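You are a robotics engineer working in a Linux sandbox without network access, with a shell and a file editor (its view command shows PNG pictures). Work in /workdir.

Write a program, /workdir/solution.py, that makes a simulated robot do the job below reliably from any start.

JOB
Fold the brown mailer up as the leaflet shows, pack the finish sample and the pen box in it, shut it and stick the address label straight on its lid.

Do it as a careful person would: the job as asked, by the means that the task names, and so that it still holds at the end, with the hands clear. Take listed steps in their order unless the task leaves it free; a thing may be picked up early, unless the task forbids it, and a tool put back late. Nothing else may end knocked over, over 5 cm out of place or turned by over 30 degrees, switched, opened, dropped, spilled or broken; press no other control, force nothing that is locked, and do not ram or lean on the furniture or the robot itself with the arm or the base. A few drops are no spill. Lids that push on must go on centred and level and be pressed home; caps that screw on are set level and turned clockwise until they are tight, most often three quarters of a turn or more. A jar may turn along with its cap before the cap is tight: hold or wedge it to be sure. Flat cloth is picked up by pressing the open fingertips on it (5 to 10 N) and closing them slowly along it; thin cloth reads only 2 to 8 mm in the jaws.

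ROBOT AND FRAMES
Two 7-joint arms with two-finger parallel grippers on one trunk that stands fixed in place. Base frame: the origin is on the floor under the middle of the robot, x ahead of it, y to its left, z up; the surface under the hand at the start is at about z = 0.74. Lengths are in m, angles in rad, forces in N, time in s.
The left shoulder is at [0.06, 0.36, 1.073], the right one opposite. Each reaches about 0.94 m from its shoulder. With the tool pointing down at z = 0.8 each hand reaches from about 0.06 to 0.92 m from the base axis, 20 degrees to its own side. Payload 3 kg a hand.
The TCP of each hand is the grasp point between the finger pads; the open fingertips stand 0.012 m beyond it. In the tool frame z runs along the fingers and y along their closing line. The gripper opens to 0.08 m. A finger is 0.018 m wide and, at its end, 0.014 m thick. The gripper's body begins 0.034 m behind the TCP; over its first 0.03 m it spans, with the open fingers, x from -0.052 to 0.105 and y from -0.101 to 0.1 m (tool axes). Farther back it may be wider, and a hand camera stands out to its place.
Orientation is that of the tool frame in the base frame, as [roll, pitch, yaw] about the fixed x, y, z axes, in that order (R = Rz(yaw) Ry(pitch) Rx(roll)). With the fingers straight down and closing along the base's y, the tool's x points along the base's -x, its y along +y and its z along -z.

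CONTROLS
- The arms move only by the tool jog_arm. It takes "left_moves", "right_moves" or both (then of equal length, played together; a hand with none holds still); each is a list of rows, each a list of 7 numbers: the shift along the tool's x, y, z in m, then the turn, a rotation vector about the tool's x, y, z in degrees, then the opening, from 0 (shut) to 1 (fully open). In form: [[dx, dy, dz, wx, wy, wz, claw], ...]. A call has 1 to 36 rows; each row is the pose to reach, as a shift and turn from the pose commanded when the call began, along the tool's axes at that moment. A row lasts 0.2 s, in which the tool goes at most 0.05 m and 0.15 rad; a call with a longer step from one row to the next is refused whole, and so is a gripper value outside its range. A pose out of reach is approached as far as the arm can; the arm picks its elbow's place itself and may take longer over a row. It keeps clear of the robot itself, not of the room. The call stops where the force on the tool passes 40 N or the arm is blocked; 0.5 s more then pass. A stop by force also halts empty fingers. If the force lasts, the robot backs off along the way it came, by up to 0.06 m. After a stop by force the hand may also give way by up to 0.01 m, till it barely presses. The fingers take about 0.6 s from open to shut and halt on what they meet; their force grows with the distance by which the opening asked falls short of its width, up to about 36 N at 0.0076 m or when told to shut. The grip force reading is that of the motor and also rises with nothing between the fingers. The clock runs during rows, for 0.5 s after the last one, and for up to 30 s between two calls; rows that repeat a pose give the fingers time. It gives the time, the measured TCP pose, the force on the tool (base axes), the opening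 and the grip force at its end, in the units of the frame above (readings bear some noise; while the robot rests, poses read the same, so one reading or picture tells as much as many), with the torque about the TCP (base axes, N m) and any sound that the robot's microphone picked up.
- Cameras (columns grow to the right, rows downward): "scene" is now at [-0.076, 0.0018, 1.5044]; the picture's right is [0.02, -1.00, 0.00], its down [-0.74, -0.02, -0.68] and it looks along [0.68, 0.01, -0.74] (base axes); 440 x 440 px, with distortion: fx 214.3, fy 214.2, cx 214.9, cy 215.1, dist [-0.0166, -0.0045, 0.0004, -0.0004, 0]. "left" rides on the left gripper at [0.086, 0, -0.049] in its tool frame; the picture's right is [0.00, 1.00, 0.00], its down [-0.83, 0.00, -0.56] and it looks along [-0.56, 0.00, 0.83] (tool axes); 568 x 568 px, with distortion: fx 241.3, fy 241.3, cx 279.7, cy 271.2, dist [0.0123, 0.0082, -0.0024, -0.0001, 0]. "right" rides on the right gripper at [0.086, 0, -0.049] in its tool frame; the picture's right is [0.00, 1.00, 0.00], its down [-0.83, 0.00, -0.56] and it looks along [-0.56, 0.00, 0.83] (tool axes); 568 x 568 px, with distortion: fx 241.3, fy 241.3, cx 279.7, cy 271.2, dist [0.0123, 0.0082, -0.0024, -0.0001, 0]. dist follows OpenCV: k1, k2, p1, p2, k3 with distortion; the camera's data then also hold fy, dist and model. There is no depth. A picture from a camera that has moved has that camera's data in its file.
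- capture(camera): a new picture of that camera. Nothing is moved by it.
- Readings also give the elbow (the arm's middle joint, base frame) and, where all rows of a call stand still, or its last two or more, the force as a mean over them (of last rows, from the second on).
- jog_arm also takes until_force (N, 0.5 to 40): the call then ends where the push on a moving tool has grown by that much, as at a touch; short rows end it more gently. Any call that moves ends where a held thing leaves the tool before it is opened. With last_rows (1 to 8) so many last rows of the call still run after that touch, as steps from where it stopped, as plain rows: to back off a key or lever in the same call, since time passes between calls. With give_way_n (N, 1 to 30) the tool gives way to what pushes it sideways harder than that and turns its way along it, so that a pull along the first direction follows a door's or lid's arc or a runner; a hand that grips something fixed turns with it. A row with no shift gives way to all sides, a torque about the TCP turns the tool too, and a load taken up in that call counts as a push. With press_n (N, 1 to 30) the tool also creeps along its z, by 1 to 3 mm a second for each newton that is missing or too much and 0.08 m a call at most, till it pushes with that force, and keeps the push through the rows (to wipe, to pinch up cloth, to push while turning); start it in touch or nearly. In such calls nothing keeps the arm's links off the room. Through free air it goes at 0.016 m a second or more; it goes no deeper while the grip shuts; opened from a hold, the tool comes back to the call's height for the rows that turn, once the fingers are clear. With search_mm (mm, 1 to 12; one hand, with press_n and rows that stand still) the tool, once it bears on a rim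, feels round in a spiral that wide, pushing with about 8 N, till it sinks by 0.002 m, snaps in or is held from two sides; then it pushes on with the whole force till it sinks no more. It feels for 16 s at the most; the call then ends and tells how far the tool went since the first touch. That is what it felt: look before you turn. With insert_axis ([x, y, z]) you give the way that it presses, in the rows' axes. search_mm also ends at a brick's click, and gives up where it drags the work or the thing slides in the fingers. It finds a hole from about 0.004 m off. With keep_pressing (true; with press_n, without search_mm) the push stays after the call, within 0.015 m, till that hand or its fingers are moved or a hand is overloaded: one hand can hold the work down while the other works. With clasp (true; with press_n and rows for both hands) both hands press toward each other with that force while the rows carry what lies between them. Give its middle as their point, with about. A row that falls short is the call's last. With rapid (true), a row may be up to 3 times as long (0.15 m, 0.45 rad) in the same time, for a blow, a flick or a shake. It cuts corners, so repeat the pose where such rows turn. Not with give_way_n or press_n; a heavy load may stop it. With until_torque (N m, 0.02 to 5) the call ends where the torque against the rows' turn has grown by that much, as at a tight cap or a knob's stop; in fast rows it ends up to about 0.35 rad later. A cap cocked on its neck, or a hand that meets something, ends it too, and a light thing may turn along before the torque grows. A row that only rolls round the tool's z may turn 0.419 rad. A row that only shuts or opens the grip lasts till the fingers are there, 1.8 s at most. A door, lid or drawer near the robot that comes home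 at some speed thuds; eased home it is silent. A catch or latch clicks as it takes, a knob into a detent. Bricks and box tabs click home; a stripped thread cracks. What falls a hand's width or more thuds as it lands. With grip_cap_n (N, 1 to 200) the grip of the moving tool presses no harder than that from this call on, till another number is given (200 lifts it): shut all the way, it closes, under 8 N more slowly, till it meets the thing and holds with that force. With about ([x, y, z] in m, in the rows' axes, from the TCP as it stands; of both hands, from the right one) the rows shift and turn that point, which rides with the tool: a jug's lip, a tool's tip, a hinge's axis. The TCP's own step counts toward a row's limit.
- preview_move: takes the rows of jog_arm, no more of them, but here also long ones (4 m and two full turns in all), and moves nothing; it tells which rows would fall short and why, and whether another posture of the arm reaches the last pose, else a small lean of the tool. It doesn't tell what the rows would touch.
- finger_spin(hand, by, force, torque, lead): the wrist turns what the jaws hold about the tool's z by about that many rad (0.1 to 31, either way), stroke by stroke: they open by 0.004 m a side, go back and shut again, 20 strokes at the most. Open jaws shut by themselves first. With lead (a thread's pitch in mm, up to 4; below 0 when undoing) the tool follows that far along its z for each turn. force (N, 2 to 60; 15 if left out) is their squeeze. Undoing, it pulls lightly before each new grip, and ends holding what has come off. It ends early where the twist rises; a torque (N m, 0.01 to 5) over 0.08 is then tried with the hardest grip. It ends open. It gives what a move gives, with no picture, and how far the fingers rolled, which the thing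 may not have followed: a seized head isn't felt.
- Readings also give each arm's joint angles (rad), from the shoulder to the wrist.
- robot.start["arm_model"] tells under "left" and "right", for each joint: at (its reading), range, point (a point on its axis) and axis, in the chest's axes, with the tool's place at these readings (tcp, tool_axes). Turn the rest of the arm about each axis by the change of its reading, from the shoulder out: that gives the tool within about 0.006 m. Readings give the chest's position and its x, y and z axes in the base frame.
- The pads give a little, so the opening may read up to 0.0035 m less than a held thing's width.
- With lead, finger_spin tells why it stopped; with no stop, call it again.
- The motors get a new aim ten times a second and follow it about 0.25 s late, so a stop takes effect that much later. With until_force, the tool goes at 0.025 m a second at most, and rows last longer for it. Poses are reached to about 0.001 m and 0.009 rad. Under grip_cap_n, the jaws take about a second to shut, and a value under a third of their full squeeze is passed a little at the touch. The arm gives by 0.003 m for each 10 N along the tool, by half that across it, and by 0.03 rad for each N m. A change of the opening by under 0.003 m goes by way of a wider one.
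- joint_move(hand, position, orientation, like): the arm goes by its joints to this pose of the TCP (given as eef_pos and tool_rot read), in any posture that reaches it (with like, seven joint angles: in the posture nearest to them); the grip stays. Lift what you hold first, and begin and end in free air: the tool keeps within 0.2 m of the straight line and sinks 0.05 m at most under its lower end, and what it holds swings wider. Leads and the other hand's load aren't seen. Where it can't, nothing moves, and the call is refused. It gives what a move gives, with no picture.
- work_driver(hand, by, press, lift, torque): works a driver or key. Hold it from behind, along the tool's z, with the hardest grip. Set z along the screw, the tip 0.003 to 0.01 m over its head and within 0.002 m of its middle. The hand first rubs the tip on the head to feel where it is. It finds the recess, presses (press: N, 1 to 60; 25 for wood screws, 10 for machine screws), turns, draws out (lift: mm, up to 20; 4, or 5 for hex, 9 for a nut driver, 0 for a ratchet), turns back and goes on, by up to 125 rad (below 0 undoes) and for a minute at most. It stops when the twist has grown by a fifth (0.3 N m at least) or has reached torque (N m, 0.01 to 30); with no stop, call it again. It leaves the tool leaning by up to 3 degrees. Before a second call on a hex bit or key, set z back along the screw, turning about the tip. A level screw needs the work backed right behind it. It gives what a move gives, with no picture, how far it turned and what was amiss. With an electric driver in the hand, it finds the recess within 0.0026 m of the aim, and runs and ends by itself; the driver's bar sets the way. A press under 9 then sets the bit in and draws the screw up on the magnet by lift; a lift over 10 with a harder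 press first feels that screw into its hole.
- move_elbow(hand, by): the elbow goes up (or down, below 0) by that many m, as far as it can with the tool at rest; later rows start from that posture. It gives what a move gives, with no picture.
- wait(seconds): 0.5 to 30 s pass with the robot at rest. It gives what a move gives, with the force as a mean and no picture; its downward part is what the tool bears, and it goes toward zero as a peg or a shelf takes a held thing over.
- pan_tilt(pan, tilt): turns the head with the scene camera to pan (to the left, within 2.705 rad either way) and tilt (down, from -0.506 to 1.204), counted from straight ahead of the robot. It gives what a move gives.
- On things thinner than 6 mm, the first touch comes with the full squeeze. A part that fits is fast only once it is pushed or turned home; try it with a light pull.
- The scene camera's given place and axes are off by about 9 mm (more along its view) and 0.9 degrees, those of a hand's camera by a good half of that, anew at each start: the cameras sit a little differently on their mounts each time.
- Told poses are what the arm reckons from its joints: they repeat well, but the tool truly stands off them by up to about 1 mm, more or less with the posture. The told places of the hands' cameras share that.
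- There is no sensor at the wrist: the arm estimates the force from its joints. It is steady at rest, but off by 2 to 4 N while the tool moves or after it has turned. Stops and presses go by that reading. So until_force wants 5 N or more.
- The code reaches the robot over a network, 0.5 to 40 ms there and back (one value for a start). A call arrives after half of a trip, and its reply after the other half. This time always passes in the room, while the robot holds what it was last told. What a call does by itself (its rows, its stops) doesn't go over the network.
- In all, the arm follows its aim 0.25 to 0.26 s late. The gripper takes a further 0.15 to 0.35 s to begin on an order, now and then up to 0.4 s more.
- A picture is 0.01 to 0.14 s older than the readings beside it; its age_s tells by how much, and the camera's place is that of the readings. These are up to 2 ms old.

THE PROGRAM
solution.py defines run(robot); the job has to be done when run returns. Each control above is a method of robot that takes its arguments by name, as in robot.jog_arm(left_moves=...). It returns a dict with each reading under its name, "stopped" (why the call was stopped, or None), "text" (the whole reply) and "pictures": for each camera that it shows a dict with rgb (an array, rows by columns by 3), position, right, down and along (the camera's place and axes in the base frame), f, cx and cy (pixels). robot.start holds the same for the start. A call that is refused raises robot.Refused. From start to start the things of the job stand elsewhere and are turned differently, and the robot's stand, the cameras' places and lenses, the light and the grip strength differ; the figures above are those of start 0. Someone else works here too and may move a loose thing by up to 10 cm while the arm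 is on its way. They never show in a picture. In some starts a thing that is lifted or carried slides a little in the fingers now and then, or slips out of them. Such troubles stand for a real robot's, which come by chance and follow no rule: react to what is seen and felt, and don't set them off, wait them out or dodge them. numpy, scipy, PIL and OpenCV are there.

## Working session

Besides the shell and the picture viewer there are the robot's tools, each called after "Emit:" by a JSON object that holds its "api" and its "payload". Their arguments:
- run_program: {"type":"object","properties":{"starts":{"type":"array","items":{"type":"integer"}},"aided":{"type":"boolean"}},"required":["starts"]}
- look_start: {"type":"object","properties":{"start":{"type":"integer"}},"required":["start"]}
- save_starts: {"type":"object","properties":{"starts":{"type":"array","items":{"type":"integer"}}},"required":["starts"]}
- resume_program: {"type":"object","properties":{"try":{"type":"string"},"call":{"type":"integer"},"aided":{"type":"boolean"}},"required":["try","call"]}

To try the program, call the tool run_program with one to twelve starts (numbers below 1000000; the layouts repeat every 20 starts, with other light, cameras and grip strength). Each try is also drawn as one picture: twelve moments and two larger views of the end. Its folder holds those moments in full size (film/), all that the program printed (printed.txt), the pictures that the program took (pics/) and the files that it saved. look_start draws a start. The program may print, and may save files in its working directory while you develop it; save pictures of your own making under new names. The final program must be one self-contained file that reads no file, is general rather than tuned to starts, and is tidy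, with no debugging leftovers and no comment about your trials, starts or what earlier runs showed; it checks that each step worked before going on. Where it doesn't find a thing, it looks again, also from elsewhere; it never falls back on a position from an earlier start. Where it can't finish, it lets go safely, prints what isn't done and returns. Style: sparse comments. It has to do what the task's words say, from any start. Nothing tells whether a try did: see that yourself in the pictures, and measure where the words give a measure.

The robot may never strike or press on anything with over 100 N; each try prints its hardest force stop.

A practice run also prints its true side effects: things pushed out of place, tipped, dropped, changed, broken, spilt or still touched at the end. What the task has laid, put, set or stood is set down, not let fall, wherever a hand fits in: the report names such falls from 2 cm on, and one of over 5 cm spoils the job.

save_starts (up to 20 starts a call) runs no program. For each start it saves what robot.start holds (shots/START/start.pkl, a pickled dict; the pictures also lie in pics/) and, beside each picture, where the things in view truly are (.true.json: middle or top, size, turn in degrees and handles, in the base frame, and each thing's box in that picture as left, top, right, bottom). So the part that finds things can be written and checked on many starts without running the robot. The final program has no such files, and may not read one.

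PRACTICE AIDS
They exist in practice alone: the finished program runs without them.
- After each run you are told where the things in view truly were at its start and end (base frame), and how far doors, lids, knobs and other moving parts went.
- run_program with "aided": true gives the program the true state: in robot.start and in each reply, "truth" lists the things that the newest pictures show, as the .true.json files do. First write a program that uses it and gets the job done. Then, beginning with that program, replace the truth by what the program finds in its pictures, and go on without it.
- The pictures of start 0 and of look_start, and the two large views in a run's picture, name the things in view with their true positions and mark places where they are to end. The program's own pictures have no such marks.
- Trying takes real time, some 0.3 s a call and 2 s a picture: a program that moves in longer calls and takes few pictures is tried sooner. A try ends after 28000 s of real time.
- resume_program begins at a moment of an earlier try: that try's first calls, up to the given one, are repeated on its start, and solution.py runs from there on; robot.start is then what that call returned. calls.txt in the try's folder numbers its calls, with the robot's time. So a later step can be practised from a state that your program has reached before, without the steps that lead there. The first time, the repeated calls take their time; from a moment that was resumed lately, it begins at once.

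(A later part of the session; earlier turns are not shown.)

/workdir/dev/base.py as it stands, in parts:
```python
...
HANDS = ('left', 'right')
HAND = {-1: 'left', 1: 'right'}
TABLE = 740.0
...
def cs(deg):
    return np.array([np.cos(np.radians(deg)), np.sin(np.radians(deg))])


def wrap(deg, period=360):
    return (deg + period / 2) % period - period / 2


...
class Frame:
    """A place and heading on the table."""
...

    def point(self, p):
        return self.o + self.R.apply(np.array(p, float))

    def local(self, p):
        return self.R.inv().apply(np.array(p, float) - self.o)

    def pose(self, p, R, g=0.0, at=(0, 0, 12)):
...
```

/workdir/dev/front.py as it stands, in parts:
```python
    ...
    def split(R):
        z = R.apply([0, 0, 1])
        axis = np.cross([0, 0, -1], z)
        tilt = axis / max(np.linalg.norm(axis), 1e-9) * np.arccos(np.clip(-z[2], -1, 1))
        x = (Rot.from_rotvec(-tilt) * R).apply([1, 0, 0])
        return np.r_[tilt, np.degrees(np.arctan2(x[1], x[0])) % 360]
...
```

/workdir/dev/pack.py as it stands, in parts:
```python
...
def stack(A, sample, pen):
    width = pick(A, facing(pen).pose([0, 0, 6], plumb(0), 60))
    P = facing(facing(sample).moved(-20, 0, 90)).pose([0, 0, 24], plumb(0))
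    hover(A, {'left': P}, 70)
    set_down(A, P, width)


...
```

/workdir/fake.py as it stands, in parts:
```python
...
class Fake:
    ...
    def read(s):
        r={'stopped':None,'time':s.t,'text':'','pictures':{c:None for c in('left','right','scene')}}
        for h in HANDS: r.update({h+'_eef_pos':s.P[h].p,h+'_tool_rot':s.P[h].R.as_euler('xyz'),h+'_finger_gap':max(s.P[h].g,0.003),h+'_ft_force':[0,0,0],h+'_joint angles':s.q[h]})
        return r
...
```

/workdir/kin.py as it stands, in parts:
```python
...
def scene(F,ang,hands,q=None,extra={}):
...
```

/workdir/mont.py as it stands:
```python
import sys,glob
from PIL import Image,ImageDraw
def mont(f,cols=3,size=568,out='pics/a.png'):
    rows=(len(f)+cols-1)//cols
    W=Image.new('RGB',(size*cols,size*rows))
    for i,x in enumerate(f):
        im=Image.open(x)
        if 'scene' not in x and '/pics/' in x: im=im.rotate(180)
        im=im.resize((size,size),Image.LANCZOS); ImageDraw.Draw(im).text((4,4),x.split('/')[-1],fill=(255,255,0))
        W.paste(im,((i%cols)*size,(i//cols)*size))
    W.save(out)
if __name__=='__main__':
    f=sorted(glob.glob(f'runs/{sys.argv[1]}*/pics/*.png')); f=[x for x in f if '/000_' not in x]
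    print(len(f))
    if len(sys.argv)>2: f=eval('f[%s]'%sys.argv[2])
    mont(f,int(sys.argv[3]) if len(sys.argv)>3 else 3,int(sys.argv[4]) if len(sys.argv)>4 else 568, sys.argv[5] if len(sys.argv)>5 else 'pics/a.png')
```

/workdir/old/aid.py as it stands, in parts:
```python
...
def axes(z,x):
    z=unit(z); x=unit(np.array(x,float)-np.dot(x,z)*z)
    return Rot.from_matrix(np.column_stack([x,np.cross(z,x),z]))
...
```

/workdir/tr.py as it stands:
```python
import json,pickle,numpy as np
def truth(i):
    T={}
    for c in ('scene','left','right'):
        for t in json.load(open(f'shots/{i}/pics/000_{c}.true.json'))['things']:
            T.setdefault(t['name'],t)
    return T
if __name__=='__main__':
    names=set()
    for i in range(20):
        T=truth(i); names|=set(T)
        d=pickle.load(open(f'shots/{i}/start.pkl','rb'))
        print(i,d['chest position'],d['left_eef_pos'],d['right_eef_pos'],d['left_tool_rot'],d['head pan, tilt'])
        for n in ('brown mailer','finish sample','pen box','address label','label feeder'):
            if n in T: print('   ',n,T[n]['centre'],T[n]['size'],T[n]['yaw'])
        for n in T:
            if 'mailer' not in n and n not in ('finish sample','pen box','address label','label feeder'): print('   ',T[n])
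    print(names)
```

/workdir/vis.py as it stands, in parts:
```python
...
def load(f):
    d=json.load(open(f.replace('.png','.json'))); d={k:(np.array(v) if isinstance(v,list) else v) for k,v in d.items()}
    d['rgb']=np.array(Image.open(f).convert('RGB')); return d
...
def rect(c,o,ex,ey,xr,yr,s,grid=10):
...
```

Emit:
{"api": "resume_program", "payload": {"try": "068_start16", "call": 255, "aided": true}}

```text
start 16: the program ran to its end; ended at 458 s after 22 calls; force stops 0; side effects: none; picture: runs/069_start16/film.png
truly, at the start (base frame, m): brown mailer middle [0.455, 0.114, 0.741], turned -66.0 degrees; finish sample middle [0.369, 0.372, 0.748], turned 56.0 degrees; brown mailer inside top [0.458, 0.116, 0.743], turned -66.0 degrees; pen box middle [0.522, 0.359, 0.748], turned -124.0 degrees; address label middle [0.426, -0.245, 0.815], turned -100.0 degrees; leaflet middle [0.815, 0.008, 0.873], turned -94.0 degrees; brown mailer left lid wing middle [0.563, 0.265, 0.741], turned to 0.0 degrees (shut 90.0, open 0.0); brown mailer left back ear middle [0.485, 0.24, 0.741], turned to 0.0 degrees (shut 90.0, open 0.0); brown mailer right inner wall middle [0.528, -0.048, 0.741], turned to -0.0 degrees (shut 90.0, open 0.0); brown mailer left inner wall middle [0.382, 0.276, 0.741], turned to -0.0 degrees (shut 90.0, open 0.0); brown mailer right back ear middle [0.569, 0.053, 0.741], turned to 0.0 degrees (shut 90.0, open 0.0); brown mailer right wall top middle [0.514, -0.019, 0.741], turned to -0.0 degrees (shut 90.0, open 0.0); brown mailer right lid wing middle [0.64, 0.094, 0.741], turned to 0.0 degrees (shut 90.0, open 0.0); brown mailer left wall top middle [0.395, 0.247, 0.741], turned to -0.0 degrees (shut 90.0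, open 0.0); brown mailer right outer wall middle [0.501, 0.011, 0.741], turned to -0.0 degrees (shut 90.0, open 0.0); brown mailer left outer wall middle [0.408, 0.217, 0.741], turned to -0.0 degrees (shut 90.0, open 0.0)
truly, at the end (base frame, m): brown mailer middle [0.477, 0.101, 0.741], turned -90.0 degrees; address label middle [0.48, 0.081, 0.8], turned -90.0 degrees; brown mailer lid middle [0.478, 0.101, 0.798], turned to 91.9 degrees (shut 90.0, open 0.0); brown mailer back wall middle [0.528, 0.101, 0.771], turned to 90.8 degrees (shut 90.0, open 0.0); brown mailer right wall top middle [0.477, 0.021, 0.801], turned to 89.8 degrees (shut 90.0, open 0.0); brown mailer left wall top middle [0.477, 0.182, 0.801], turned to 83.7 degrees (shut 90.0, open 0.0); brown mailer right lid wing middle [0.479, 0.031, 0.777], turned to 94.5 degrees (shut 90.0, open 0.0); brown mailer left lid wing middle [0.479, 0.169, 0.777], turned to 103.2 degrees (shut 90.0, open 0.0); brown mailer right inner wall middle [0.477, 0.025, 0.772], turned to 89.5 degrees (shut 90.0, open 0.0); brown mailer right front ear middle [0.445, 0.021, 0.772], turned to 89.4 degrees (shut 90.0, open 0.0); brown mailer right outer wall middle [0.477, 0.018, 0.771], turned to 89.5 degrees (shut 90.0, open 0.0); brown mailer tuck flap middle [0.428, 0.101, 0.77], turned to 87.5 degrees (shut 90.0, open 0.0); brown mailer left inner wall middle [0.477, 0.178, 0.773], turned to 95.6 degrees (shut 90.0, open 0.0); brown mailer left back ear middle [0.506, 0.182, 0.769], turned to 89.5 degrees (shut 90.0, open 0.0); brown mailer front wall middle [0.422, 0.101, 0.77], turned to 83.5 degrees (shut 90.0, open 0.0); brown mailer left outer wall middle [0.477, 0.185, 0.771], turned to 89.5 degrees (shut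 90.0, open 0.0)
truly, parts that move: brown mailer left lid wing turns from 90 (shut) to 0 (open) degrees: 0 at the start, 0 to 103.2 on the way, 103.2 at the end; brown mailer left back ear turns from 90 (shut) to 0 (open) degrees: 0 at the start, 0 to 89.5 on the way, 89.5 at the end; brown mailer right inner wall turns from 90 (shut) to 0 (open) degrees: -0 at the start, -0 to 89.5 on the way, 89.5 at the end; brown mailer left inner wall turns from 90 (shut) to 0 (open) degrees: -0 at the start, -0 to 95.6 on the way, 95.6 at the end; brown mailer right back ear turns from 90 (shut) to 0 (open) degrees: 0 at the start, 0 to 0 on the way, 0 at the end; brown mailer right wall top turns from 90 (shut) to 0 (open) degrees: -0 at the start, -0 to 89.8 on the way, 89.8 at the end; brown mailer right lid wing turns from 90 (shut) to 0 (open) degrees: 0 at the start, 0 to 94.5 on the way, 94.5 at the end; brown mailer left wall top turns from 90 (shut) to 0 (open) degrees: -0 at the start, -0 to 83.7 on the way, 83.7 at the end
== s13 t=435.8
above t=444.8 label (19.0 20.0 97.0) yaw 3 {'size': [0.06, 0.08, 0.0], 'tilt': 60, 'foot_top_z': [0.802, 0.873]}  l(0 2 1|0.0)  r(1 -3 -8|0.3)
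laid t=447.2 label (19.0 14.0 83.0) yaw 1 {'size': [0.06, 0.08, 0.0], 'tilt': 31, 'foot_top_z': [0.802, 0.844]}  l(-1 2 -0|0.0)  r(1 -2 -6|0.3)
STOP 450.2 stopped in row 7 (left hand): the force on the tool changed by as much as was asked; the c [] []
held t=450.9 label (20.0 14.0 82.0) yaw -1 {'size': [0.06, 0.08, 0.0], 'tilt': 42, 'foot_top_z': [0.801, 0.844]}  l(2 -1 5|0.0)  r(-0 -3 -6|0.3)
opened t=452.1 label (19.0 11.0 80.0) yaw 0 {'size': [0.06, 0.08, 0.0], 'tilt': 36, 'foot_top_z': [0.8, 0.84]}  l(3 -0 5|0.0)  r(0 -2 -6|14.2)
pull t=454.6 label (20.0 2.0 60.0) yaw 0 {'size': [0.06, 0.08, 0.0], 'tilt': 3, 'foot_top_z': [0.798, 0.802]}  l(2 -0 5|0.0)  r(1 -2 -6|14.2)
away t=455.8 label (20.0 3.0 60.0) yaw 0 {'size': [0.06, 0.08, 0.0], 'tilt': 3, 'foot_top_z': [0.798, 0.802]}  l(1 -1 6|0.0)  r(-1 -4 -6|14.2)
free t=457.9 label (20.0 3.0 60.0) yaw 0 {'size': [0.06, 0.08, 0.0], 'tilt': 3, 'foot_top_z': [0.798, 0.802]}  l(3 0 -1|0.0)  r(0 -3 -6|14.2)
```

```bash
cd /workdir && python mont.py 069 0:12 4 400
```

```text
11
```

View /workdir/pics/a.png

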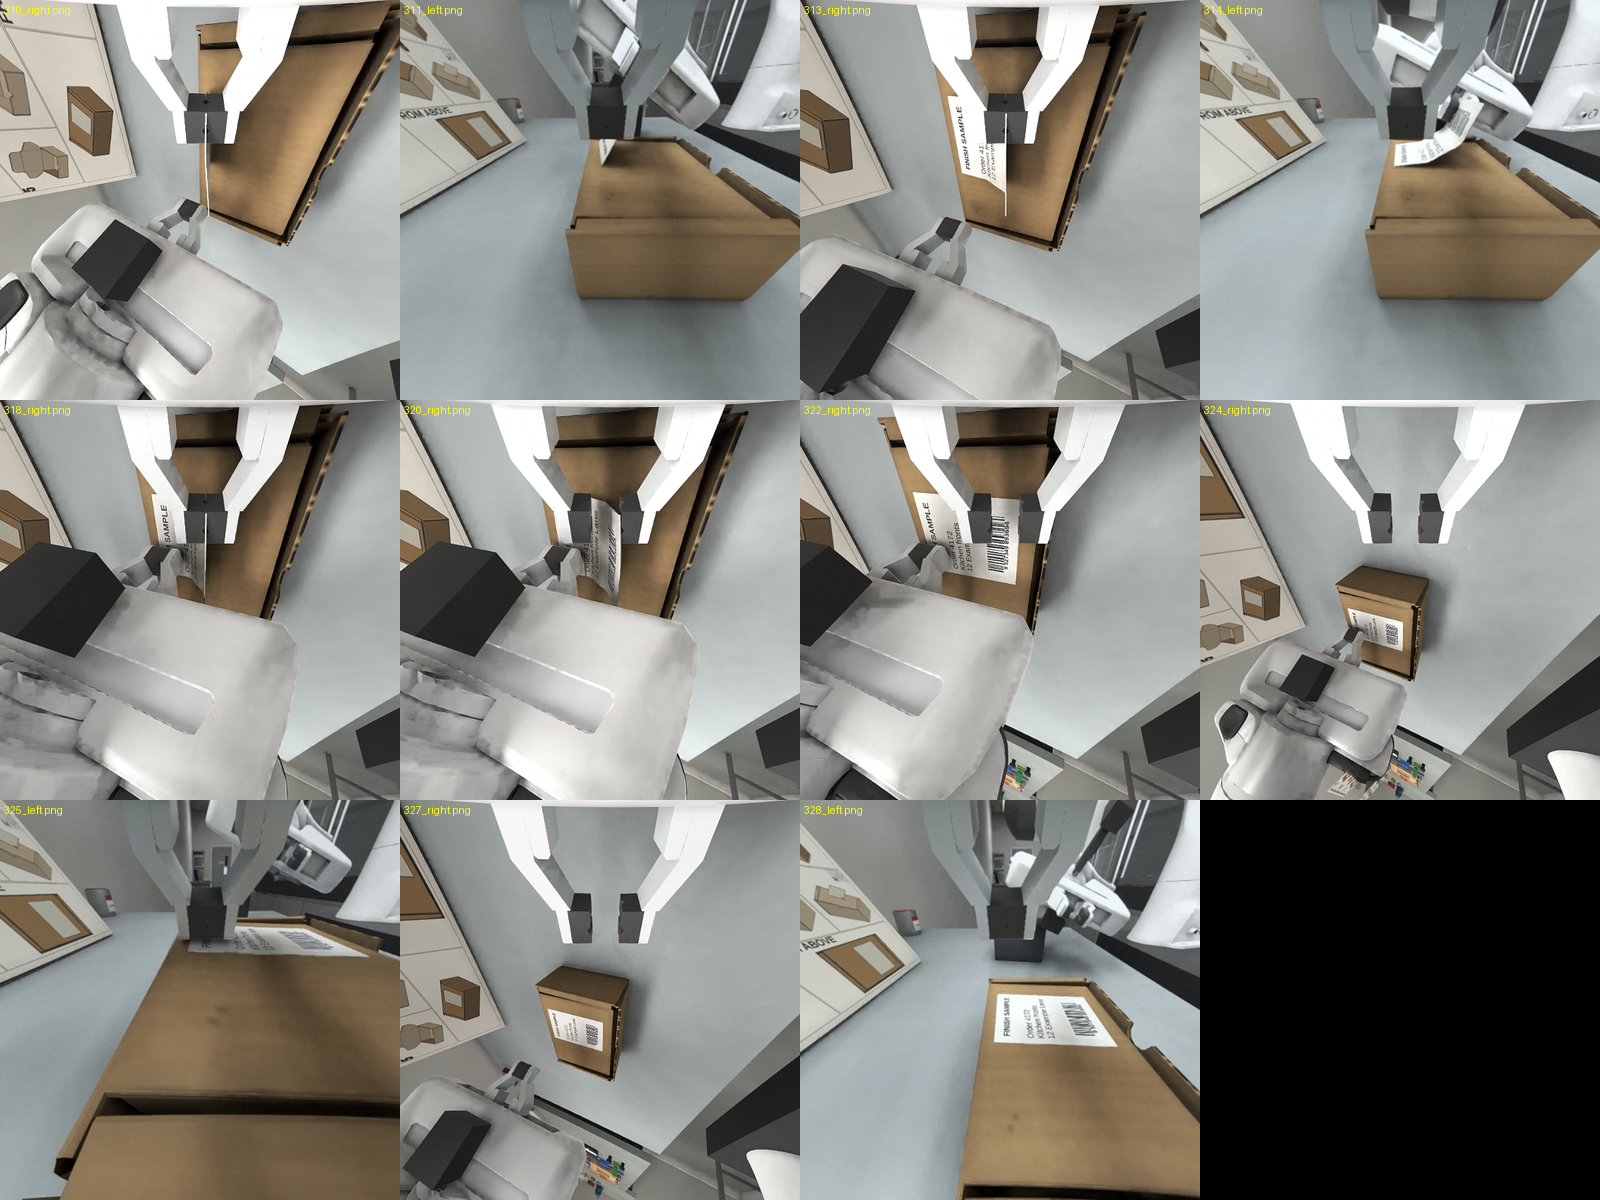

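```bash
cd /workdir && python - <<'E'
import cv2,numpy as np,pickle
ims=[]
for i in range(20):
    im=cv2.imread(f'shots/{i}/pics/000_scene.png')[60:340,30:410].copy(); cv2.putText(im,str(i),(3,14),0,0.5,(0,255,255)); ims.append(im)
    d=pickle.load(open(f'shots/{i}/start.pkl','rb')); print(i,np.round(d['left_eef_pos'],2),np.round(d['right_eef_pos'],2),np.round(d['left_tool_rot'],1),d['head pan, tilt'],np.round(d['chest position'],3))
cv2.imwrite('pics/a.png',np.vstack([np.hstack(ims[i:i+5]) for i in range(0,20,5)]))
E
```

```text
0 [0.6  0.35 1.08] [ 0.54 -0.18  1.  ] [-3.1  0.  -3.1] [0.021, 0.827] [ 0.    -0.     1.073]
1 [0.57 0.2  0.98] [ 0.53 -0.23  1.04] [3.1 0.  3.1] [-0.073, 0.969] [0.    0.    1.073]
2 [0.56 0.04 1.02] [ 0.38 -0.34  1.01] [-3.1  0.  -3.1] [-0.269, 1.056] [-0.     0.     1.073]
3 [0.47 0.25 1.07] [ 0.53 -0.11  1.06] [3.1 0.  3.1] [0.023, 0.923] [0.    0.    1.073]
4 [0.5  0.38 1.05] [ 0.48 -0.03  1.04] [-3.1  0.  -3.1] [0.084, 0.864] [-0.     0.     1.073]
5 [0.63 0.3  1.09] [ 0.53 -0.13  0.98] [3.1 0.  3.1] [0.007, 0.937] [-0.     0.     1.073]
6 [0.64 0.13 1.07] [ 0.43 -0.37  1.04] [-3.1  0.  -3.1] [-0.183, 0.997] [0.    0.    1.073]
7 [0.54 0.14 1.  ] [ 0.57 -0.31  1.04] [-3.1  0.  -3.1] [-0.093, 0.935] [0.    0.    1.073]
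8 [0.43 0.29 1.03] [ 0.48 -0.08  1.03] [3.1 0.  3.1] [-0.014, 1.014] [-0.    -0.     1.073]
9 [0.54 0.38 1.03] [ 0.41 -0.06  1.07] [ 3.1  0.  -3.1] [0.031, 0.939] [-0.    -0.     1.073]
10 [0.63 0.24 1.07] [ 0.52 -0.19  1.  ] [-3.1  0.  -3.1] [-0.112, 0.925] [-0.     0.     1.073]
11 [0.47 0.28 1.05] [ 0.63 -0.19  1.07] [-3.1  0.  -3.1] [0.059, 0.852] [-0.    -0.     1.073]
12 [0.48 0.2  1.06] [ 0.5  -0.17  1.05] [-3.1  0.  -3.1] [-0.075, 0.997] [-0.    -0.     1.073]
13 [0.6  0.25 1.08] [ 0.55 -0.15  0.99] [-3.1  0.   3.1] [-0.024, 1.082] [-0.    -0.     1.073]
14 [0.55 0.4  0.99] [ 0.51 -0.14  1.04] [ 3.1  0.  -3.1] [0.129, 0.731] [-0.     0.     1.073]
15 [0.48 0.19 1.06] [ 0.52 -0.16  1.  ] [-3.1  0.  -3.1] [-0.065, 0.939] [ 0.    -0.     1.073]
16 [0.52 0.45 0.99] [ 0.63 -0.05  1.06] [-3.1  0.   3.1] [0.038, 0.942] [-0.     0.     1.073]
17 [0.5  0.22 1.07] [ 0.51 -0.29  1.08] [-3.1 -0.  -3.1] [-0.035, 0.935] [ 0.    -0.     1.073]
18 [0.58 0.32 1.08] [ 0.54 -0.1   1.03] [-3.1  0.  -3.1] [-0.026, 0.904] [-0.    -0.     1.073]
19 [0.61 0.13 1.  ] [ 0.6  -0.31  1.08] [ 3.1  0.  -3.1] [-0.134, 1.007] [ 0.    -0.     1.073]
```

View /workdir/pics/a.png

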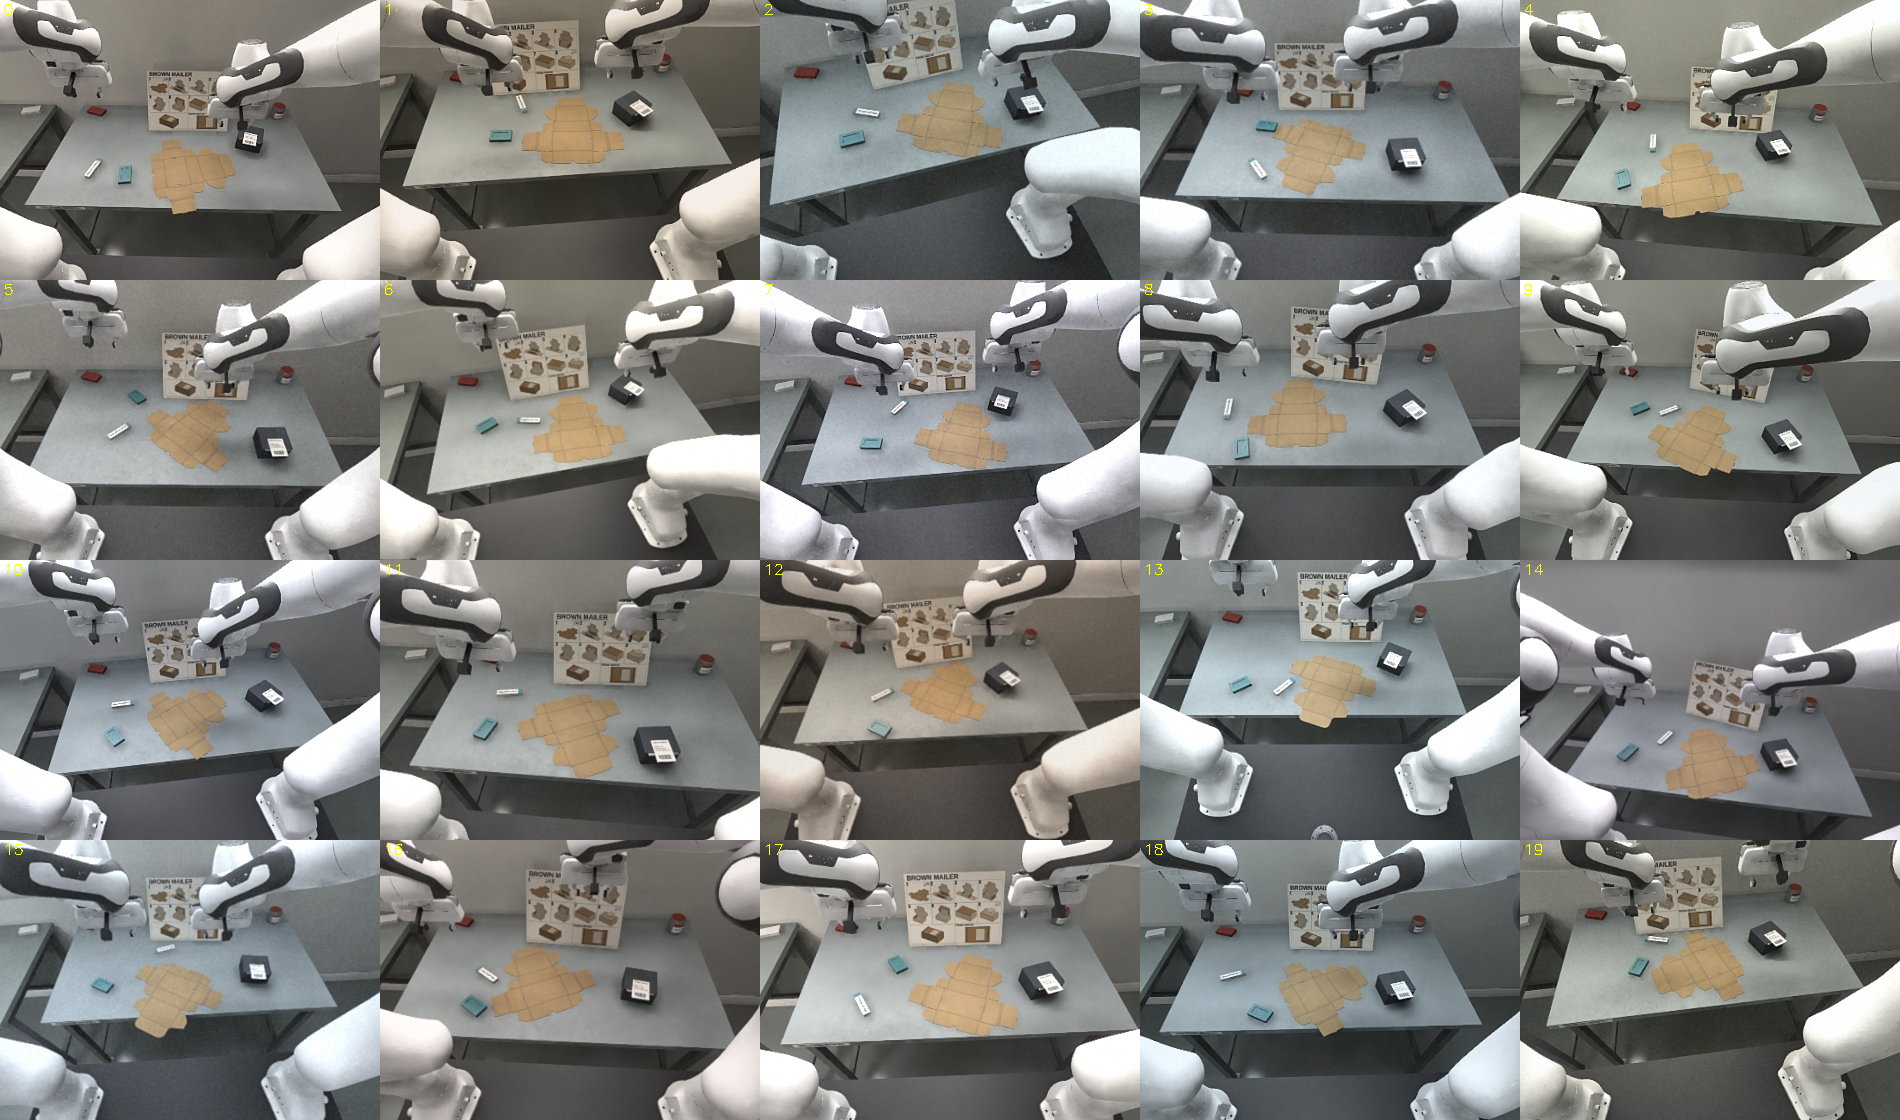

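```bash
cd /workdir && python - <<'E'
import cv2,numpy as np,json
from vis import *
from tr import truth
ims=[]
for i in range(20):
    T=truth(i); L=T['leaflet']; a=np.radians(L['yaw']); ex=np.array([np.cos(a),np.sin(a),0]); ey=np.array([-np.sin(a),np.cos(a),0])
    o=np.array([*L['centre'][:2],.74])-.096*ey; up=ey*np.sin(.35)+[0,0,np.cos(.35)]
    c=load(f'shots/{i}/pics/000_right.png'); im=rect(c,o,ex,up,(20,220),(-10,110),1.6,0); cv2.putText(im,str(i),(3,14),0,0.5,(255,0,0)); ims.append(im)
    print(i,L['centre'][:2],L['yaw'],T['label feeder']['centre'][:2] if 'label feeder' in T else '',[T[n]['size'] for n in('brown mailer','finish sample','pen box','address label')]==[[0.166,0.103,0.003],[0.09,0.054,0.017],[0.11,0.026,0.017],[0.06,0.08,0.0]],end='; ')
cv2.imwrite('pics/a.png',np.vstack([np.hstack(ims[i:i+5]) for i in range(0,20,5)])[...,::-1])
E
```

```text
Traceback (most recent call last):
  File "<stdin>", line 6, in <module>
KeyError: 'leaflet'
```

View /workdir/pics/a.png

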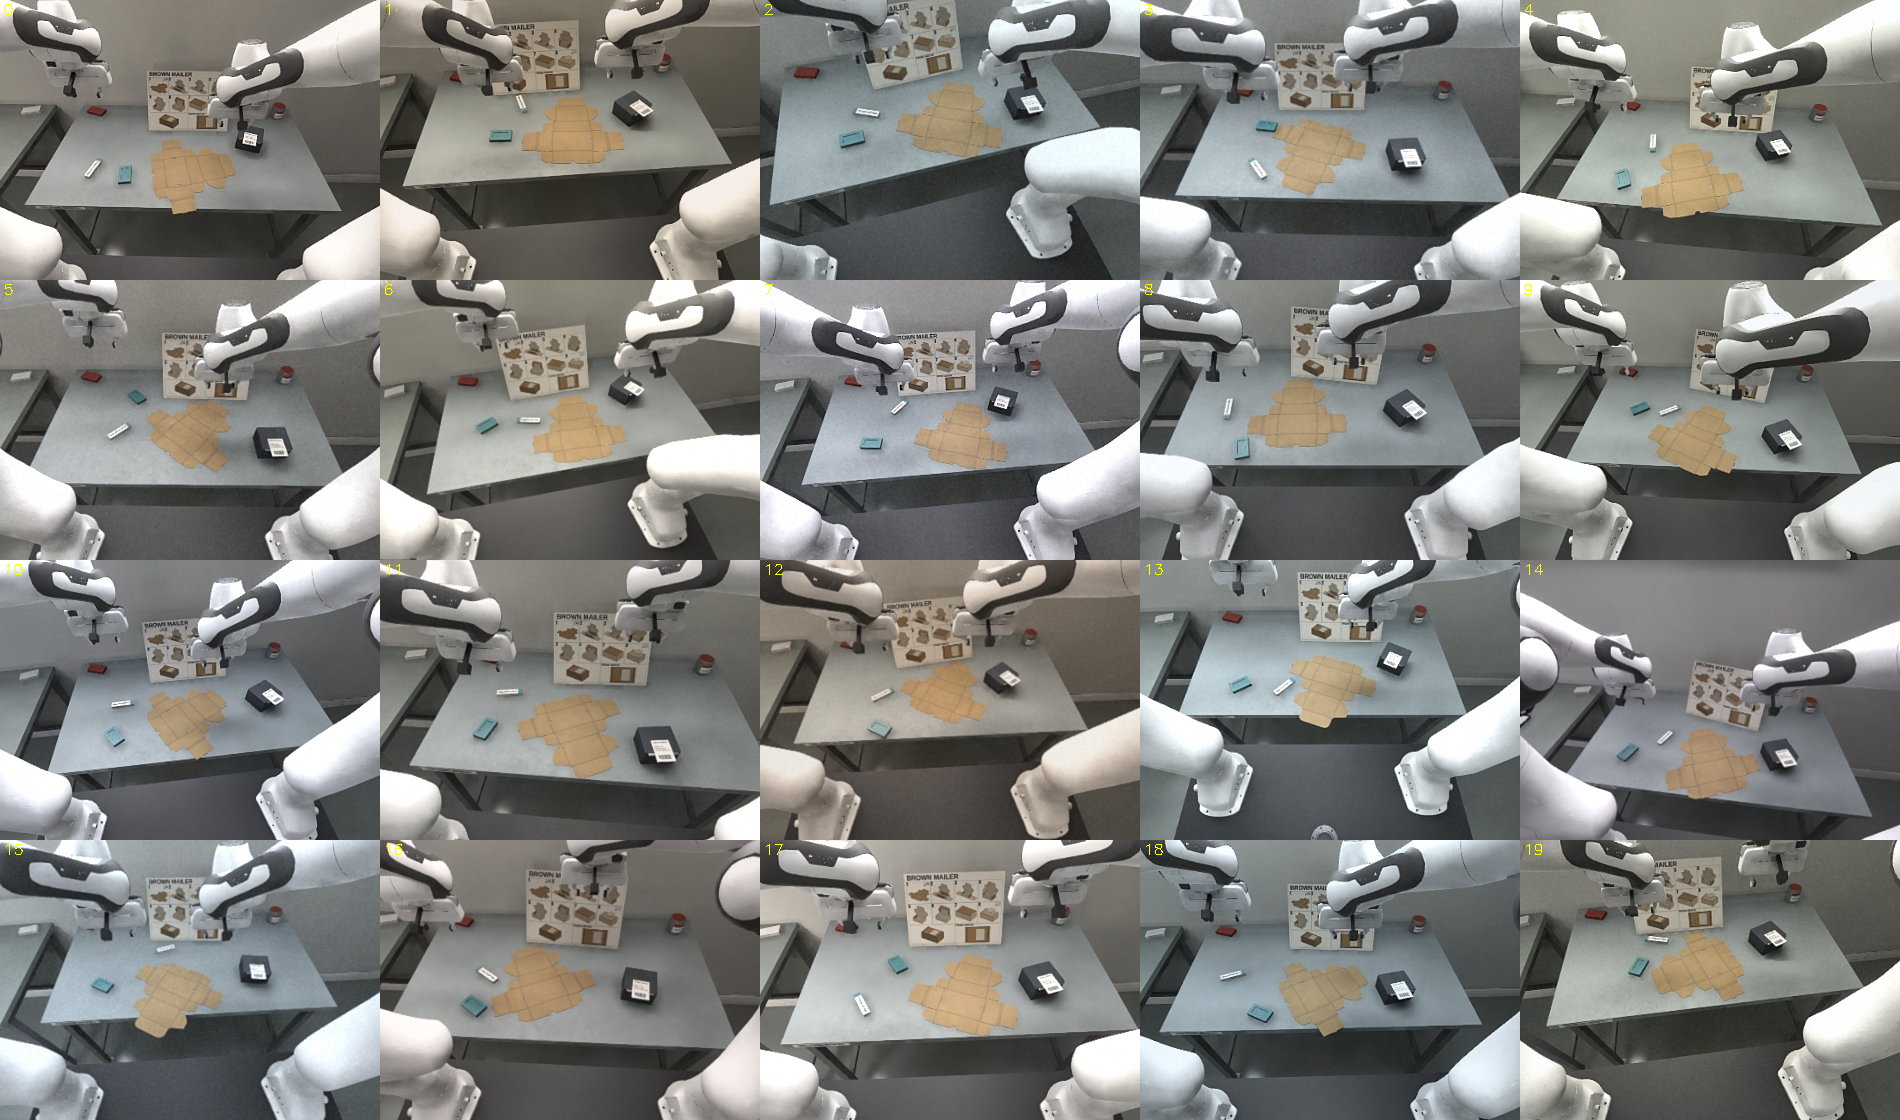

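```bash
cd /workdir && python - <<'E'
import cv2,numpy as np,json
from vis import *
from tr import truth
ims=[]
for i in range(20):
    T=truth(i)
    print(i,[T[n]['size'] for n in('brown mailer','finish sample','pen box','address label')]==[[0.166,0.103,0.003],[0.09,0.054,0.017],[0.11,0.026,0.017],[0.06,0.08,0.0]],end='; ')
    if 'leaflet' not in T: continue
    L=T['leaflet']; a=np.radians(L['yaw']); ex=np.array([np.cos(a),np.sin(a),0]); ey=np.array([-np.sin(a),np.cos(a),0])
    o=np.array([*L['centre'][:2],.74])-.096*ey; up=ey*np.sin(.35)+[0,0,np.cos(.35)]
    c=load(f'shots/{i}/pics/000_right.png'); im=rect(c,o,ex,up,(20,220),(-10,110),1.2,0); cv2.putText(im,str(i),(3,14),0,0.5,(255,0,0)); ims.append(im)
while len(ims)%4: ims.append(0*ims[0])
cv2.imwrite('pics/b.png',np.vstack([np.hstack(ims[i:i+4]) for i in range(0,len(ims),4)])[...,::-1])
E
```

```text
0 True; 1 True; 2 True; 3 True; 4 True; 5 True; 6 True; 7 True; 8 True; 9 True; 10 True; 11 True; 12 True; 13 True; 14 True; 15 True; 16 True; 17 True; 18 True; 19 True; 
```

View /workdir/pics/b.png

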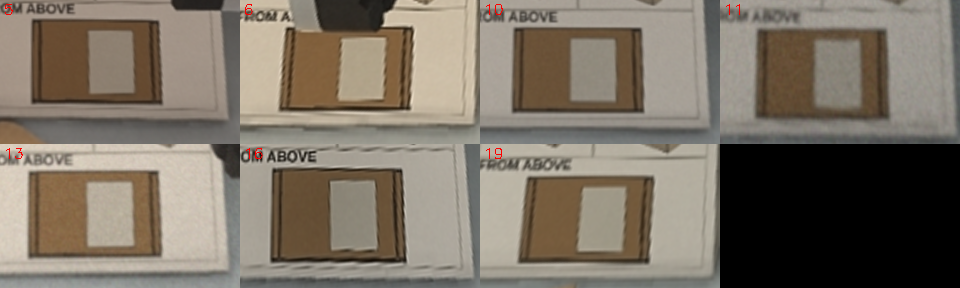

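```bash
cd /workdir && cat > dev/vision.py <<'E'


def rect(x0, x1, y0, y1):
    return [(x0, y0), (x1, y0), (x1, y1), (x0, y1)]


def whole(half):
    return half + [(-x, y) for x, y in half[::-1]]


def prism(outline, low, high):
    return np.array([[(x, y, z) for x, y in outline] for z in (low, high)], float)


# The blank, x to the right and y toward the lid: each panel's parent, a point of its crease, and its outline.
EAR = [(80, 54), (123, 54), (127, 57), (127, 93), (102, 107.5), (80, 109)]
WING = [(72, 114), (79, 114.5), (92, 122), (104, 133), (114, 146), (122.5, 158), (122.5, 187), (72, 205)]
PANELS = {
    'base': (None, None, rect(-83.2, 83.2, -51.5, 51.5)),
    'front': ('base', (0, -51.5), whole([(80, -51.5), (80, -110), (11, -110), (9, -104), (4, -100)])),
    'back': ('base', (0, 51.5), rect(-80, 80, 51.5, 110.7)),
    'lid': ('back', (0, 110.7), rect(-72, 72, 110.7, 210.2)),
    'flap': ('lid', (0, 210.2), whole([(68, 210.2), (68, 244), (62, 257), (49, 263)])),
    **{name + SIDE[side]: (parent.format(SIDE[side]), (side * crease, 0), [(side * x, y) for x, y in outline])
       for side in SIDE for name, parent, crease, outline in (
           ('front ear', 'front', 80, [(x, -y) for x, y in EAR]),
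           ('back ear', 'back', 80, EAR),
           ('wing', 'lid', 72, WING),
           ('outer', 'base', 83.2, rect(83.2, 142.3, -53, 53)),
           ('ridge', 'outer{}', 142.3, rect(142.3, 149.1, -49, 49)),
           ('inner', 'ridge{}', 149.1, [(149.1, -49), (206, -46), (206, 46), (149.1, 49)]))}}


def mailer(folds):
    """The panels as prisms, their creases bent by the given angles."""
    places, prisms = {None: (np.eye(3), np.zeros(3))}, []
    for name, (parent, crease, outline) in PANELS.items():
        R, t = places[parent]
        if folds.get(name):
            pivot, axis = np.array([*crease, 1.5]), np.sign([crease[1], -crease[0], 0])
            bend = Rot.from_rotvec(axis * folds[name], degrees=True).as_matrix()
            R, t = R @ bend, t + R @ (pivot - bend @ pivot)
        places[name] = R, t
        prisms.append(prism(outline, 0, 3) @ R.T + t)
    return prisms


class View:
    """A picture with its camera. `mount` corrects the camera's place (shift, turn), `grey` its colour cast."""

    def __init__(self, picture, mount, grey, hands=()):
        self.picture, self.mount, self.hands = picture, mount, hands
        self.eye = np.array(picture['position']) * 1000 - [0, 0, TABLE]
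        self.axes = Rot.from_matrix([picture[k] for k in ('right', 'down', 'along')])
        self.rgb = cv2.GaussianBlur(np.asarray(picture['rgb'], np.float32), (0, 0), 0.7) / np.float32(grey)
        red, green, blue = cv2.split(self.rgb)
        warmth = (red - blue) / (red + blue + 12)
        self.card = np.clip((warmth - 0.08) / 0.2, 0, 1)
        self.teal = np.clip(((green - red) / (green + red + 12) - 0.02) / 0.12, 0, 1)

    def project(self, points):
        """Pixels, and the mm that a pixel spans there."""
        q = self.axes.apply(points.reshape(-1, 3) - self.eye) - self.mount[:3]
        q = Rot.from_rotvec(self.mount[3:], degrees=True).apply(q).reshape(points.shape)
        depth, c = np.maximum(q[..., 2], 1), self.picture
        x, y = q[..., 0] / depth, q[..., 1] / depth
        k1, k2, p1, p2, k3 = c.get('dist', np.zeros(5))
        r = np.minimum(x * x + y * y, 3)
        bulge, near = 1 + r * (k1 + r * (k2 + r * k3)), r < 3
        u = x * bulge + near * (2 * p1 * x * y + p2 * (r + 2 * x * x))
        v = y * bulge + near * (2 * p2 * x * y + p1 * (r + 2 * y * y))
        return np.stack([c['f'] * u + c['cx'], c.get('fy', c['f']) * v + c['cy']], -1), depth / c['f']

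    def paint(self, solids, zoom=1):
        mask = np.zeros(np.multiply(self.card.shape, zoom), np.uint8)
        for solid in solids:
            pixels, scale = self.project(solid.reshape(-1, 3))
            if (scale > 0.02).sum() > 2:
                corners = np.round(((pixels[scale > 0.02] + 0.5) * zoom - 0.5) * 8).astype(np.int32)
                cv2.fillConvexPoly(mask, cv2.convexHull(corners), 1, shift=3)
        return mask

    def edges(self, image, prisms, reach):
        """Pairs points of the prisms' silhouette with where `image` falls off, within `reach` mm of them.

        Returns the points (as weights of the corners), their outward normals and the pixels found (nan for none).
        """
        corners, weights, tangents = np.concatenate([p.reshape(-1, 3) for p in prisms]), [], []
        unit, first = np.eye(len(corners)), 0
        for n in (p.shape[1] for p in prisms):
            for i in range(n):
                for a, b in np.add([(i, (i + 1) % n), (n + i, n + (i + 1) % n), (i, n + i)], first):
                    length = np.linalg.norm(corners[b] - corners[a])
                    for s in np.arange(3, length - 2.9, 4):
                        tangents.append((unit[b] - unit[a]) / length)
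                        weights.append(unit[a] + s * tangents[-1])
            first += 2 * n
        weights, tangents = np.array(weights + weights), np.concatenate([tangents, np.negative(tangents)])
        pixels, scale = self.project(weights @ corners)
        normals = (self.project((weights + tangents) @ corners)[0] - pixels)[:, ::-1] * [1, -1]
        stretch = np.linalg.norm(normals, axis=1) + 1e-9
        normals /= stretch[:, None]
        solid = probe(self.paint(prisms, 3), (pixels[:, None] + normals[:, None] * np.c_[[-2, 0.6, 2, 4]] + 0.5) * 3 - 0.5)
        free = cv2.erode(1 - self.paint(self.hands), np.ones((9, 9), np.uint8), borderValue=0)
        keep = (solid == [1, 0, 0, 0]).all(1) & (probe(free, pixels[:, None])[:, 0] > 0) & (scale > 0.15) & (stretch * scale > 0.35)
        weights, pixels, normals, scale = weights[keep], pixels[keep], normals[keep], scale[keep]
        if not keep.any():
            return weights, normals, pixels
        span, offsets = np.clip(reach / scale, 2.5, 40)[:, None], np.arange(-44, 44.1, 0.5)
        profile = probe(image, pixels[:, None] + normals[:, None] * offsets[:, None], cv2.BORDER_REPLICATE)
        fall = np.pad(profile[:, :-8] - profile[:, 8:], ((0, 0), (4, 4)))
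        best = (fall * np.clip(1 - (offsets / span / 1.3) ** 2, 0, 1)).argmax(1)
        slope = np.clip(-np.gradient(profile, axis=1), 1e-6, None) ** 2 * (np.abs(offsets - offsets[best, None]) < 3.1)
        shift = (slope * offsets).sum(1) / slope.sum(1)
        shift[(fall[np.arange(len(best)), best] < 0.35) | (np.abs(shift) > span[:, 0])] = np.nan
        return weights, normals, pixels + normals * shift[:, None]


def probe(image, pixels, border=cv2.BORDER_CONSTANT):
    return cv2.remap(image, np.clip(pixels, -9999, 9999).astype(np.float32), None, cv2.INTER_LINEAR, borderMode=border)


def fit(scene, colour, guess, spread, reaches=(16, 10, 6, 4, 3)):
    """Adjusts x till the prisms in scene(x), a list of (view, prisms), lie on the edges of that colour.

    Returns x, its uncertainty, and the share of the visible silhouette that was found.
    """
    def misses(x):
        out = []
        for (view, prisms), (weights, normals, found) in zip(scene(x), pairs):
            if len(weights):
                pixels, scale = view.project(weights @ np.concatenate([p.reshape(-1, 3) for p in prisms]))
                out.append(((pixels - found) * normals).sum(1) * scale / np.hypot(0.7, 0.4 * scale))
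        return np.concatenate(out + [[np.nan]])

    guess, spread = np.array(guess, float), np.array(spread, float)
    x = guess.copy()
    for reach in reaches:
        pairs = [view.edges(getattr(view, colour), prisms, reach) for view, prisms in scene(x)]
        miss = misses(x)
        seen = np.isfinite(miss)
        J = np.array([(misses(x + 0.05 * e) - miss)[seen] / 0.05 for e in np.eye(len(x))]).T
        step = np.zeros(len(x))
        for width in np.linspace(reach / 2, max(1.0, reach / 5), 6):
            weight = 0.1 / (1 + ((miss[seen] + J @ step) / width) ** 2)
            doubt = np.linalg.inv(J.T * weight @ J + np.diag(spread ** -2.0))
            step = -doubt @ (J.T * weight @ miss[seen] + (x - guess) / spread ** 2)
        x += step
    return x, np.sqrt(np.diag(doubt)), np.mean(np.abs(misses(x)) < 2.2)


GRID = np.mgrid[100:940:3, -760:760:3].transpose(1, 2, 0).astype(float)


def from_above(view, image, z):
    return probe(image, view.project(np.dstack([GRID, np.full(GRID.shape[:2], z)]))[0])


def search(plan, outlines, step=6, rim=4):
    """Where the outlines match a map of the table best, and how well (1 at most)."""
    size, best = int(max(np.linalg.norm(o, axis=1).max() for o in outlines) / 3) + rim + 2, (-1, None)
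    for yaw in range(-180, 180, step):
        inside = np.zeros((2 * size + 1, 2 * size + 1), np.float32)
        for outline in outlines:
            corners = (np.array(outline) @ [cs(yaw), cs(yaw + 90)] / 3 + size)[:, ::-1]
            cv2.fillPoly(inside, [np.round(corners * 8).astype(np.int32)], 1, shift=3)
        around = cv2.dilate(inside, cv2.getStructuringElement(cv2.MORPH_ELLIPSE, (2 * rim + 1, 2 * rim + 1))) - inside
        match = cv2.filter2D(plan, -1, inside / inside.sum() - around / around.sum(), borderType=cv2.BORDER_CONSTANT)
        if match.max() > best[0]:
            best = match.max(), Frame(*GRID.reshape(-1, 2)[match.argmax()], yaw)
    return best[::-1]
E
sed -i "s/^HAND = {-1: 'left', 1: 'right'}/HAND = {-1: 'left', 1: 'right'}\nSIDE = {-1: ' left', 1: ' right'}/" dev/base.py
python - <<'E'
s=open('/workdir/dev/base.py').read()
s=s.replace('''    def point(self, p):
        return self.o + self.R.apply(np.array(p, float))

    def local(self, p):
        return self.R.inv().apply(np.array(p, float) - self.o)
''','''    def point(self, p):
        return self.o + np.asarray(p, float) @ self.R.as_matrix().T

    def local(self, p):
        return (np.asarray(p, float) - self.o) @ self.R.as_matrix()
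''')
open('/workdir/dev/base.py','w').write(s)
E
cat > v1.py <<'E'
import pickle,time,sys
from tr import truth
exec(open('dev/base.py').read()+open('dev/vision.py').read())
def tblank(T):
    m=T['brown mailer']; yaw=m['yaw']
    if 'brown mailer tuck flap' in T: d=np.array(T['brown mailer tuck flap']['pivot'])-m['centre']; yaw=np.degrees(np.arctan2(d[1],d[0]))-90
    return Frame(m['centre'][0]*1000,m['centre'][1]*1000,yaw)
def balanced(p):
    v=View(p,np.zeros(6),np.ones(3)); t=from_above(v,v.rgb,0)[90:190,100:400].reshape(-1,3); t=t[t.min(1)>20]; g=np.median(t/t.mean(1,keepdims=True),0)
    return View(p,np.zeros(6),g)
if __name__=='__main__':
  acc=0;wt=0
  X,Y=np.meshgrid(np.arange(-220,220,0.25),np.arange(275,-120,-0.25))
  flat=mailer({})
  for i in range(20):
    S=pickle.load(open(f'shots/{i}/start.pkl','rb')); T=tblank(truth(i)); t0=time.time()
    v=balanced(S['pictures']['scene']); F,sc=search(from_above(v,v.card,3),[p[2] for p in PANELS.values()]); t1=time.time()
    x,sd,q=fit(lambda x:[(v,[Frame(*x).point(p) for p in flat])],'card',[*F.o[:2],F.yaw],[20,20,6])
    s=f'{i:2d} {sc:.2f} {t1-t0:.1f}s {time.time()-t1:.1f}s err {x[0]-T.o[0]:.0f} {x[1]-T.o[1]:.0f} {wrap(x[2]-T.yaw):.1f} q{q:.2f}'
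    for h in HANDS:
        v=balanced(S['pictures'][h])
        def sc(x): v.mount=x; return [(v,[T.point(p) for p in flat])]
        x,sd,q=fit(sc,'card',np.zeros(6),[4,4,4,.5,.5,.5]); v.mount=x
        s+=f' | {x.round(1)} q{q:.2f}'
        if q>0.6 and sd[:3].max()<2.5:
            px,scale=v.project(T.point(np.dstack([X,Y,X*0+3]))); w=probe(np.ones_like(v.card),px)/scale**4*(scale>0.3); acc=acc+probe(v.rgb,px)*w[...,None]; wt=wt+w
    print(s)
  im=(acc/(wt[...,None]+1e-9)).clip(0,255).astype(np.uint8); cv2.imwrite('pics/avg.png',im[...,::-1])
E
python v1.py
```

```text
 0 0.64 0.4s 0.1s err -4 23 0.2 q0.84 | [ 3.  -3.7 -3.3 -0.4  0.4 -0.3] q0.97 | [-0.6  3.8 -1.   0.6 -0.2 -0.4] q0.99
 1 0.62 0.3s 0.1s err -2 -17 0.6 q0.44 | [ 3.8  2.1 -8.7  0.1  0.4  0.1] q0.97 | [-0.8  1.7  2.2  0.4  0.2  0.5] q0.97
 2 0.61 0.3s 0.1s err -11 4 -0.8 q0.46 | [-0.5  8.3 -3.3  0.6  0.1  0.7] q0.96 | [0. 0. 0. 0. 0. 0.] q0.00
 3 0.62 0.3s 0.1s err -1 1 0.1 q0.47 | [ 2.1 -5.  -2.1  0.3  0.3 -0.2] q0.87 | [ 2.5  0.   4.2  0.2 -0.  -0.1] q0.96
 4 0.63 0.3s 0.1s err -11 6 -0.7 q0.74 | [ 1.2 -1.5 -4.6 -0.2 -0.3  0.4] q0.97 | [ 5.  -0.7 22.8  0.3  0.2  0.7] q0.97
 5 0.66 0.3s 0.1s err 0 4 -0.5 q0.45 | [ 4.7 -3.8 -6.2 -0.4  0.1 -0.5] q0.95 | [-1.3 -4.  -1.1 -0.5 -0.1  0.5] q0.97
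 6 0.63 0.3s 0.1s err -17 -6 1.0 q0.57 | [ 1.2  2.5  0.8  0.2  0.2 -0.2] q0.93 | [ 1.8 -2.8 -8.  -0.1  0.2 -0.6] q0.97
 7 0.62 0.3s 0.1s err -8 11 -0.0 q0.45 | [ 4.1  5.2  0.2  0.5 -0.3 -0. ] q0.97 | [-0.7  0.   4.6  0.2  0.2 -0.2] q0.98
 8 0.64 0.3s 0.1s err 2 -3 -1.1 q0.67 | [ 0.9  1.1  1.2  0.1 -0.2  0.1] q0.15 | [-3.4  0.7 -0.5 -0.   0.4  0.2] q0.97
 9 0.62 0.3s 0.1s err 5 -6 -1.2 q0.86 | [-3.5  0.5  8.4  0.1 -0.3 -0.3] q0.96 | [  0.2   0.6 -12.5   0.5  -0.3  -0. ] q0.96
10 0.62 0.3s 0.1s err 14 -17 0.4 q0.94 | [ 5.6  2.  -4.   0.2  0.  -0. ] q0.94 | [-2.2 -0.  -1.8 -0.  -0.2  0.2] q0.99
11 0.56 0.3s 0.1s err 20 -9 -1.0 q0.69 | [  7.1  -2.  -17.4  -0.    0.1   0.2] q0.98 | [ 1.9  1.4  0.2  0.4  0.  -0.1] q0.95
12 0.63 0.3s 0.1s err -2 8 -1.2 q0.88 | [ 3.  -0.9 -1.2  0.1  0.2  0.4] q0.97 | [ 1.2 -1.6  4.6  0.2  0.4  0.1] q0.97
13 0.53 0.3s 0.1s err 12 -8 -0.8 q0.77 | [ 3.7  2.1 -2.   0.3 -0.3  0. ] q0.96 | [-0.6  1.8  4.3  0.1  0.4 -0.3] q0.94
14 0.64 0.3s 0.1s err 4 1 0.6 q0.76 | [ 6.8  1.2 -9.5 -0.1 -0.1  0.5] q0.88 | [ 2.1  4.6  0.7  0.3  0.1 -0.1] q0.97
15 0.49 0.3s 0.1s err 28 -13 -0.2 q0.64 | [ 0.6 -2.3 -7.8  0.3  0.1 -0. ] q0.96 | [ -2.1   3.5 -11.8   0.1  -0.1  -0. ] q0.98
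16 0.62 0.3s 0.1s err 28 -3 -0.4 q0.90 | [ 4.3 -2.3  8.4 -0.1 -0.4 -0.1] q0.98 | [ 1.   1.1  5.3  0.2  0.5 -0. ] q0.95
17 0.62 0.3s 0.1s err -0 -17 0.1 q0.75 | [ 2.5 -1.2 -5.6 -0.3 -0.1  0.9] q0.96 | [ 2.4  2.1 -3.   0.5 -0.2 -0.3] q0.95
18 0.59 0.3s 0.1s err 9 -3 -0.0 q0.89 | [ 5.  -1.4 -7.3  0.   0.5  0.2] q0.97 | [-2.8 -2.5 -7.6 -0.2  0.1 -0.2] q0.99
19 0.65 0.3s 0.1s err -13 -0 -0.0 q0.52 | [-0.   1.4  3.8  0.4  0.4  0.5] q0.97 | [0. 0. 0. 0. 0. 0.] q0.00
```

```bash
cd /workdir && cat > v2.py <<'E'
exec(open('dev/base.py').read()+open('dev/vision.py').read())
im=cv2.imread('pics/avg.png').astype(float); im=((im+np.roll(im[:,::-1],1,1))/2).astype(np.uint8)
for _,_,o in PANELS.values():
    p=np.array(o,float); cv2.polylines(im,[np.round(np.c_[(p[:,0]+220)*4,(275-p[:,1])*4]*8).astype(np.int32)],True,(255,0,0),1,cv2.LINE_AA,3)
cv2.imwrite('pics/a.png',np.hstack([im[:790,860:1460],im[790:,860:]]))
E
python v2.py
```

```text
(no output)
```

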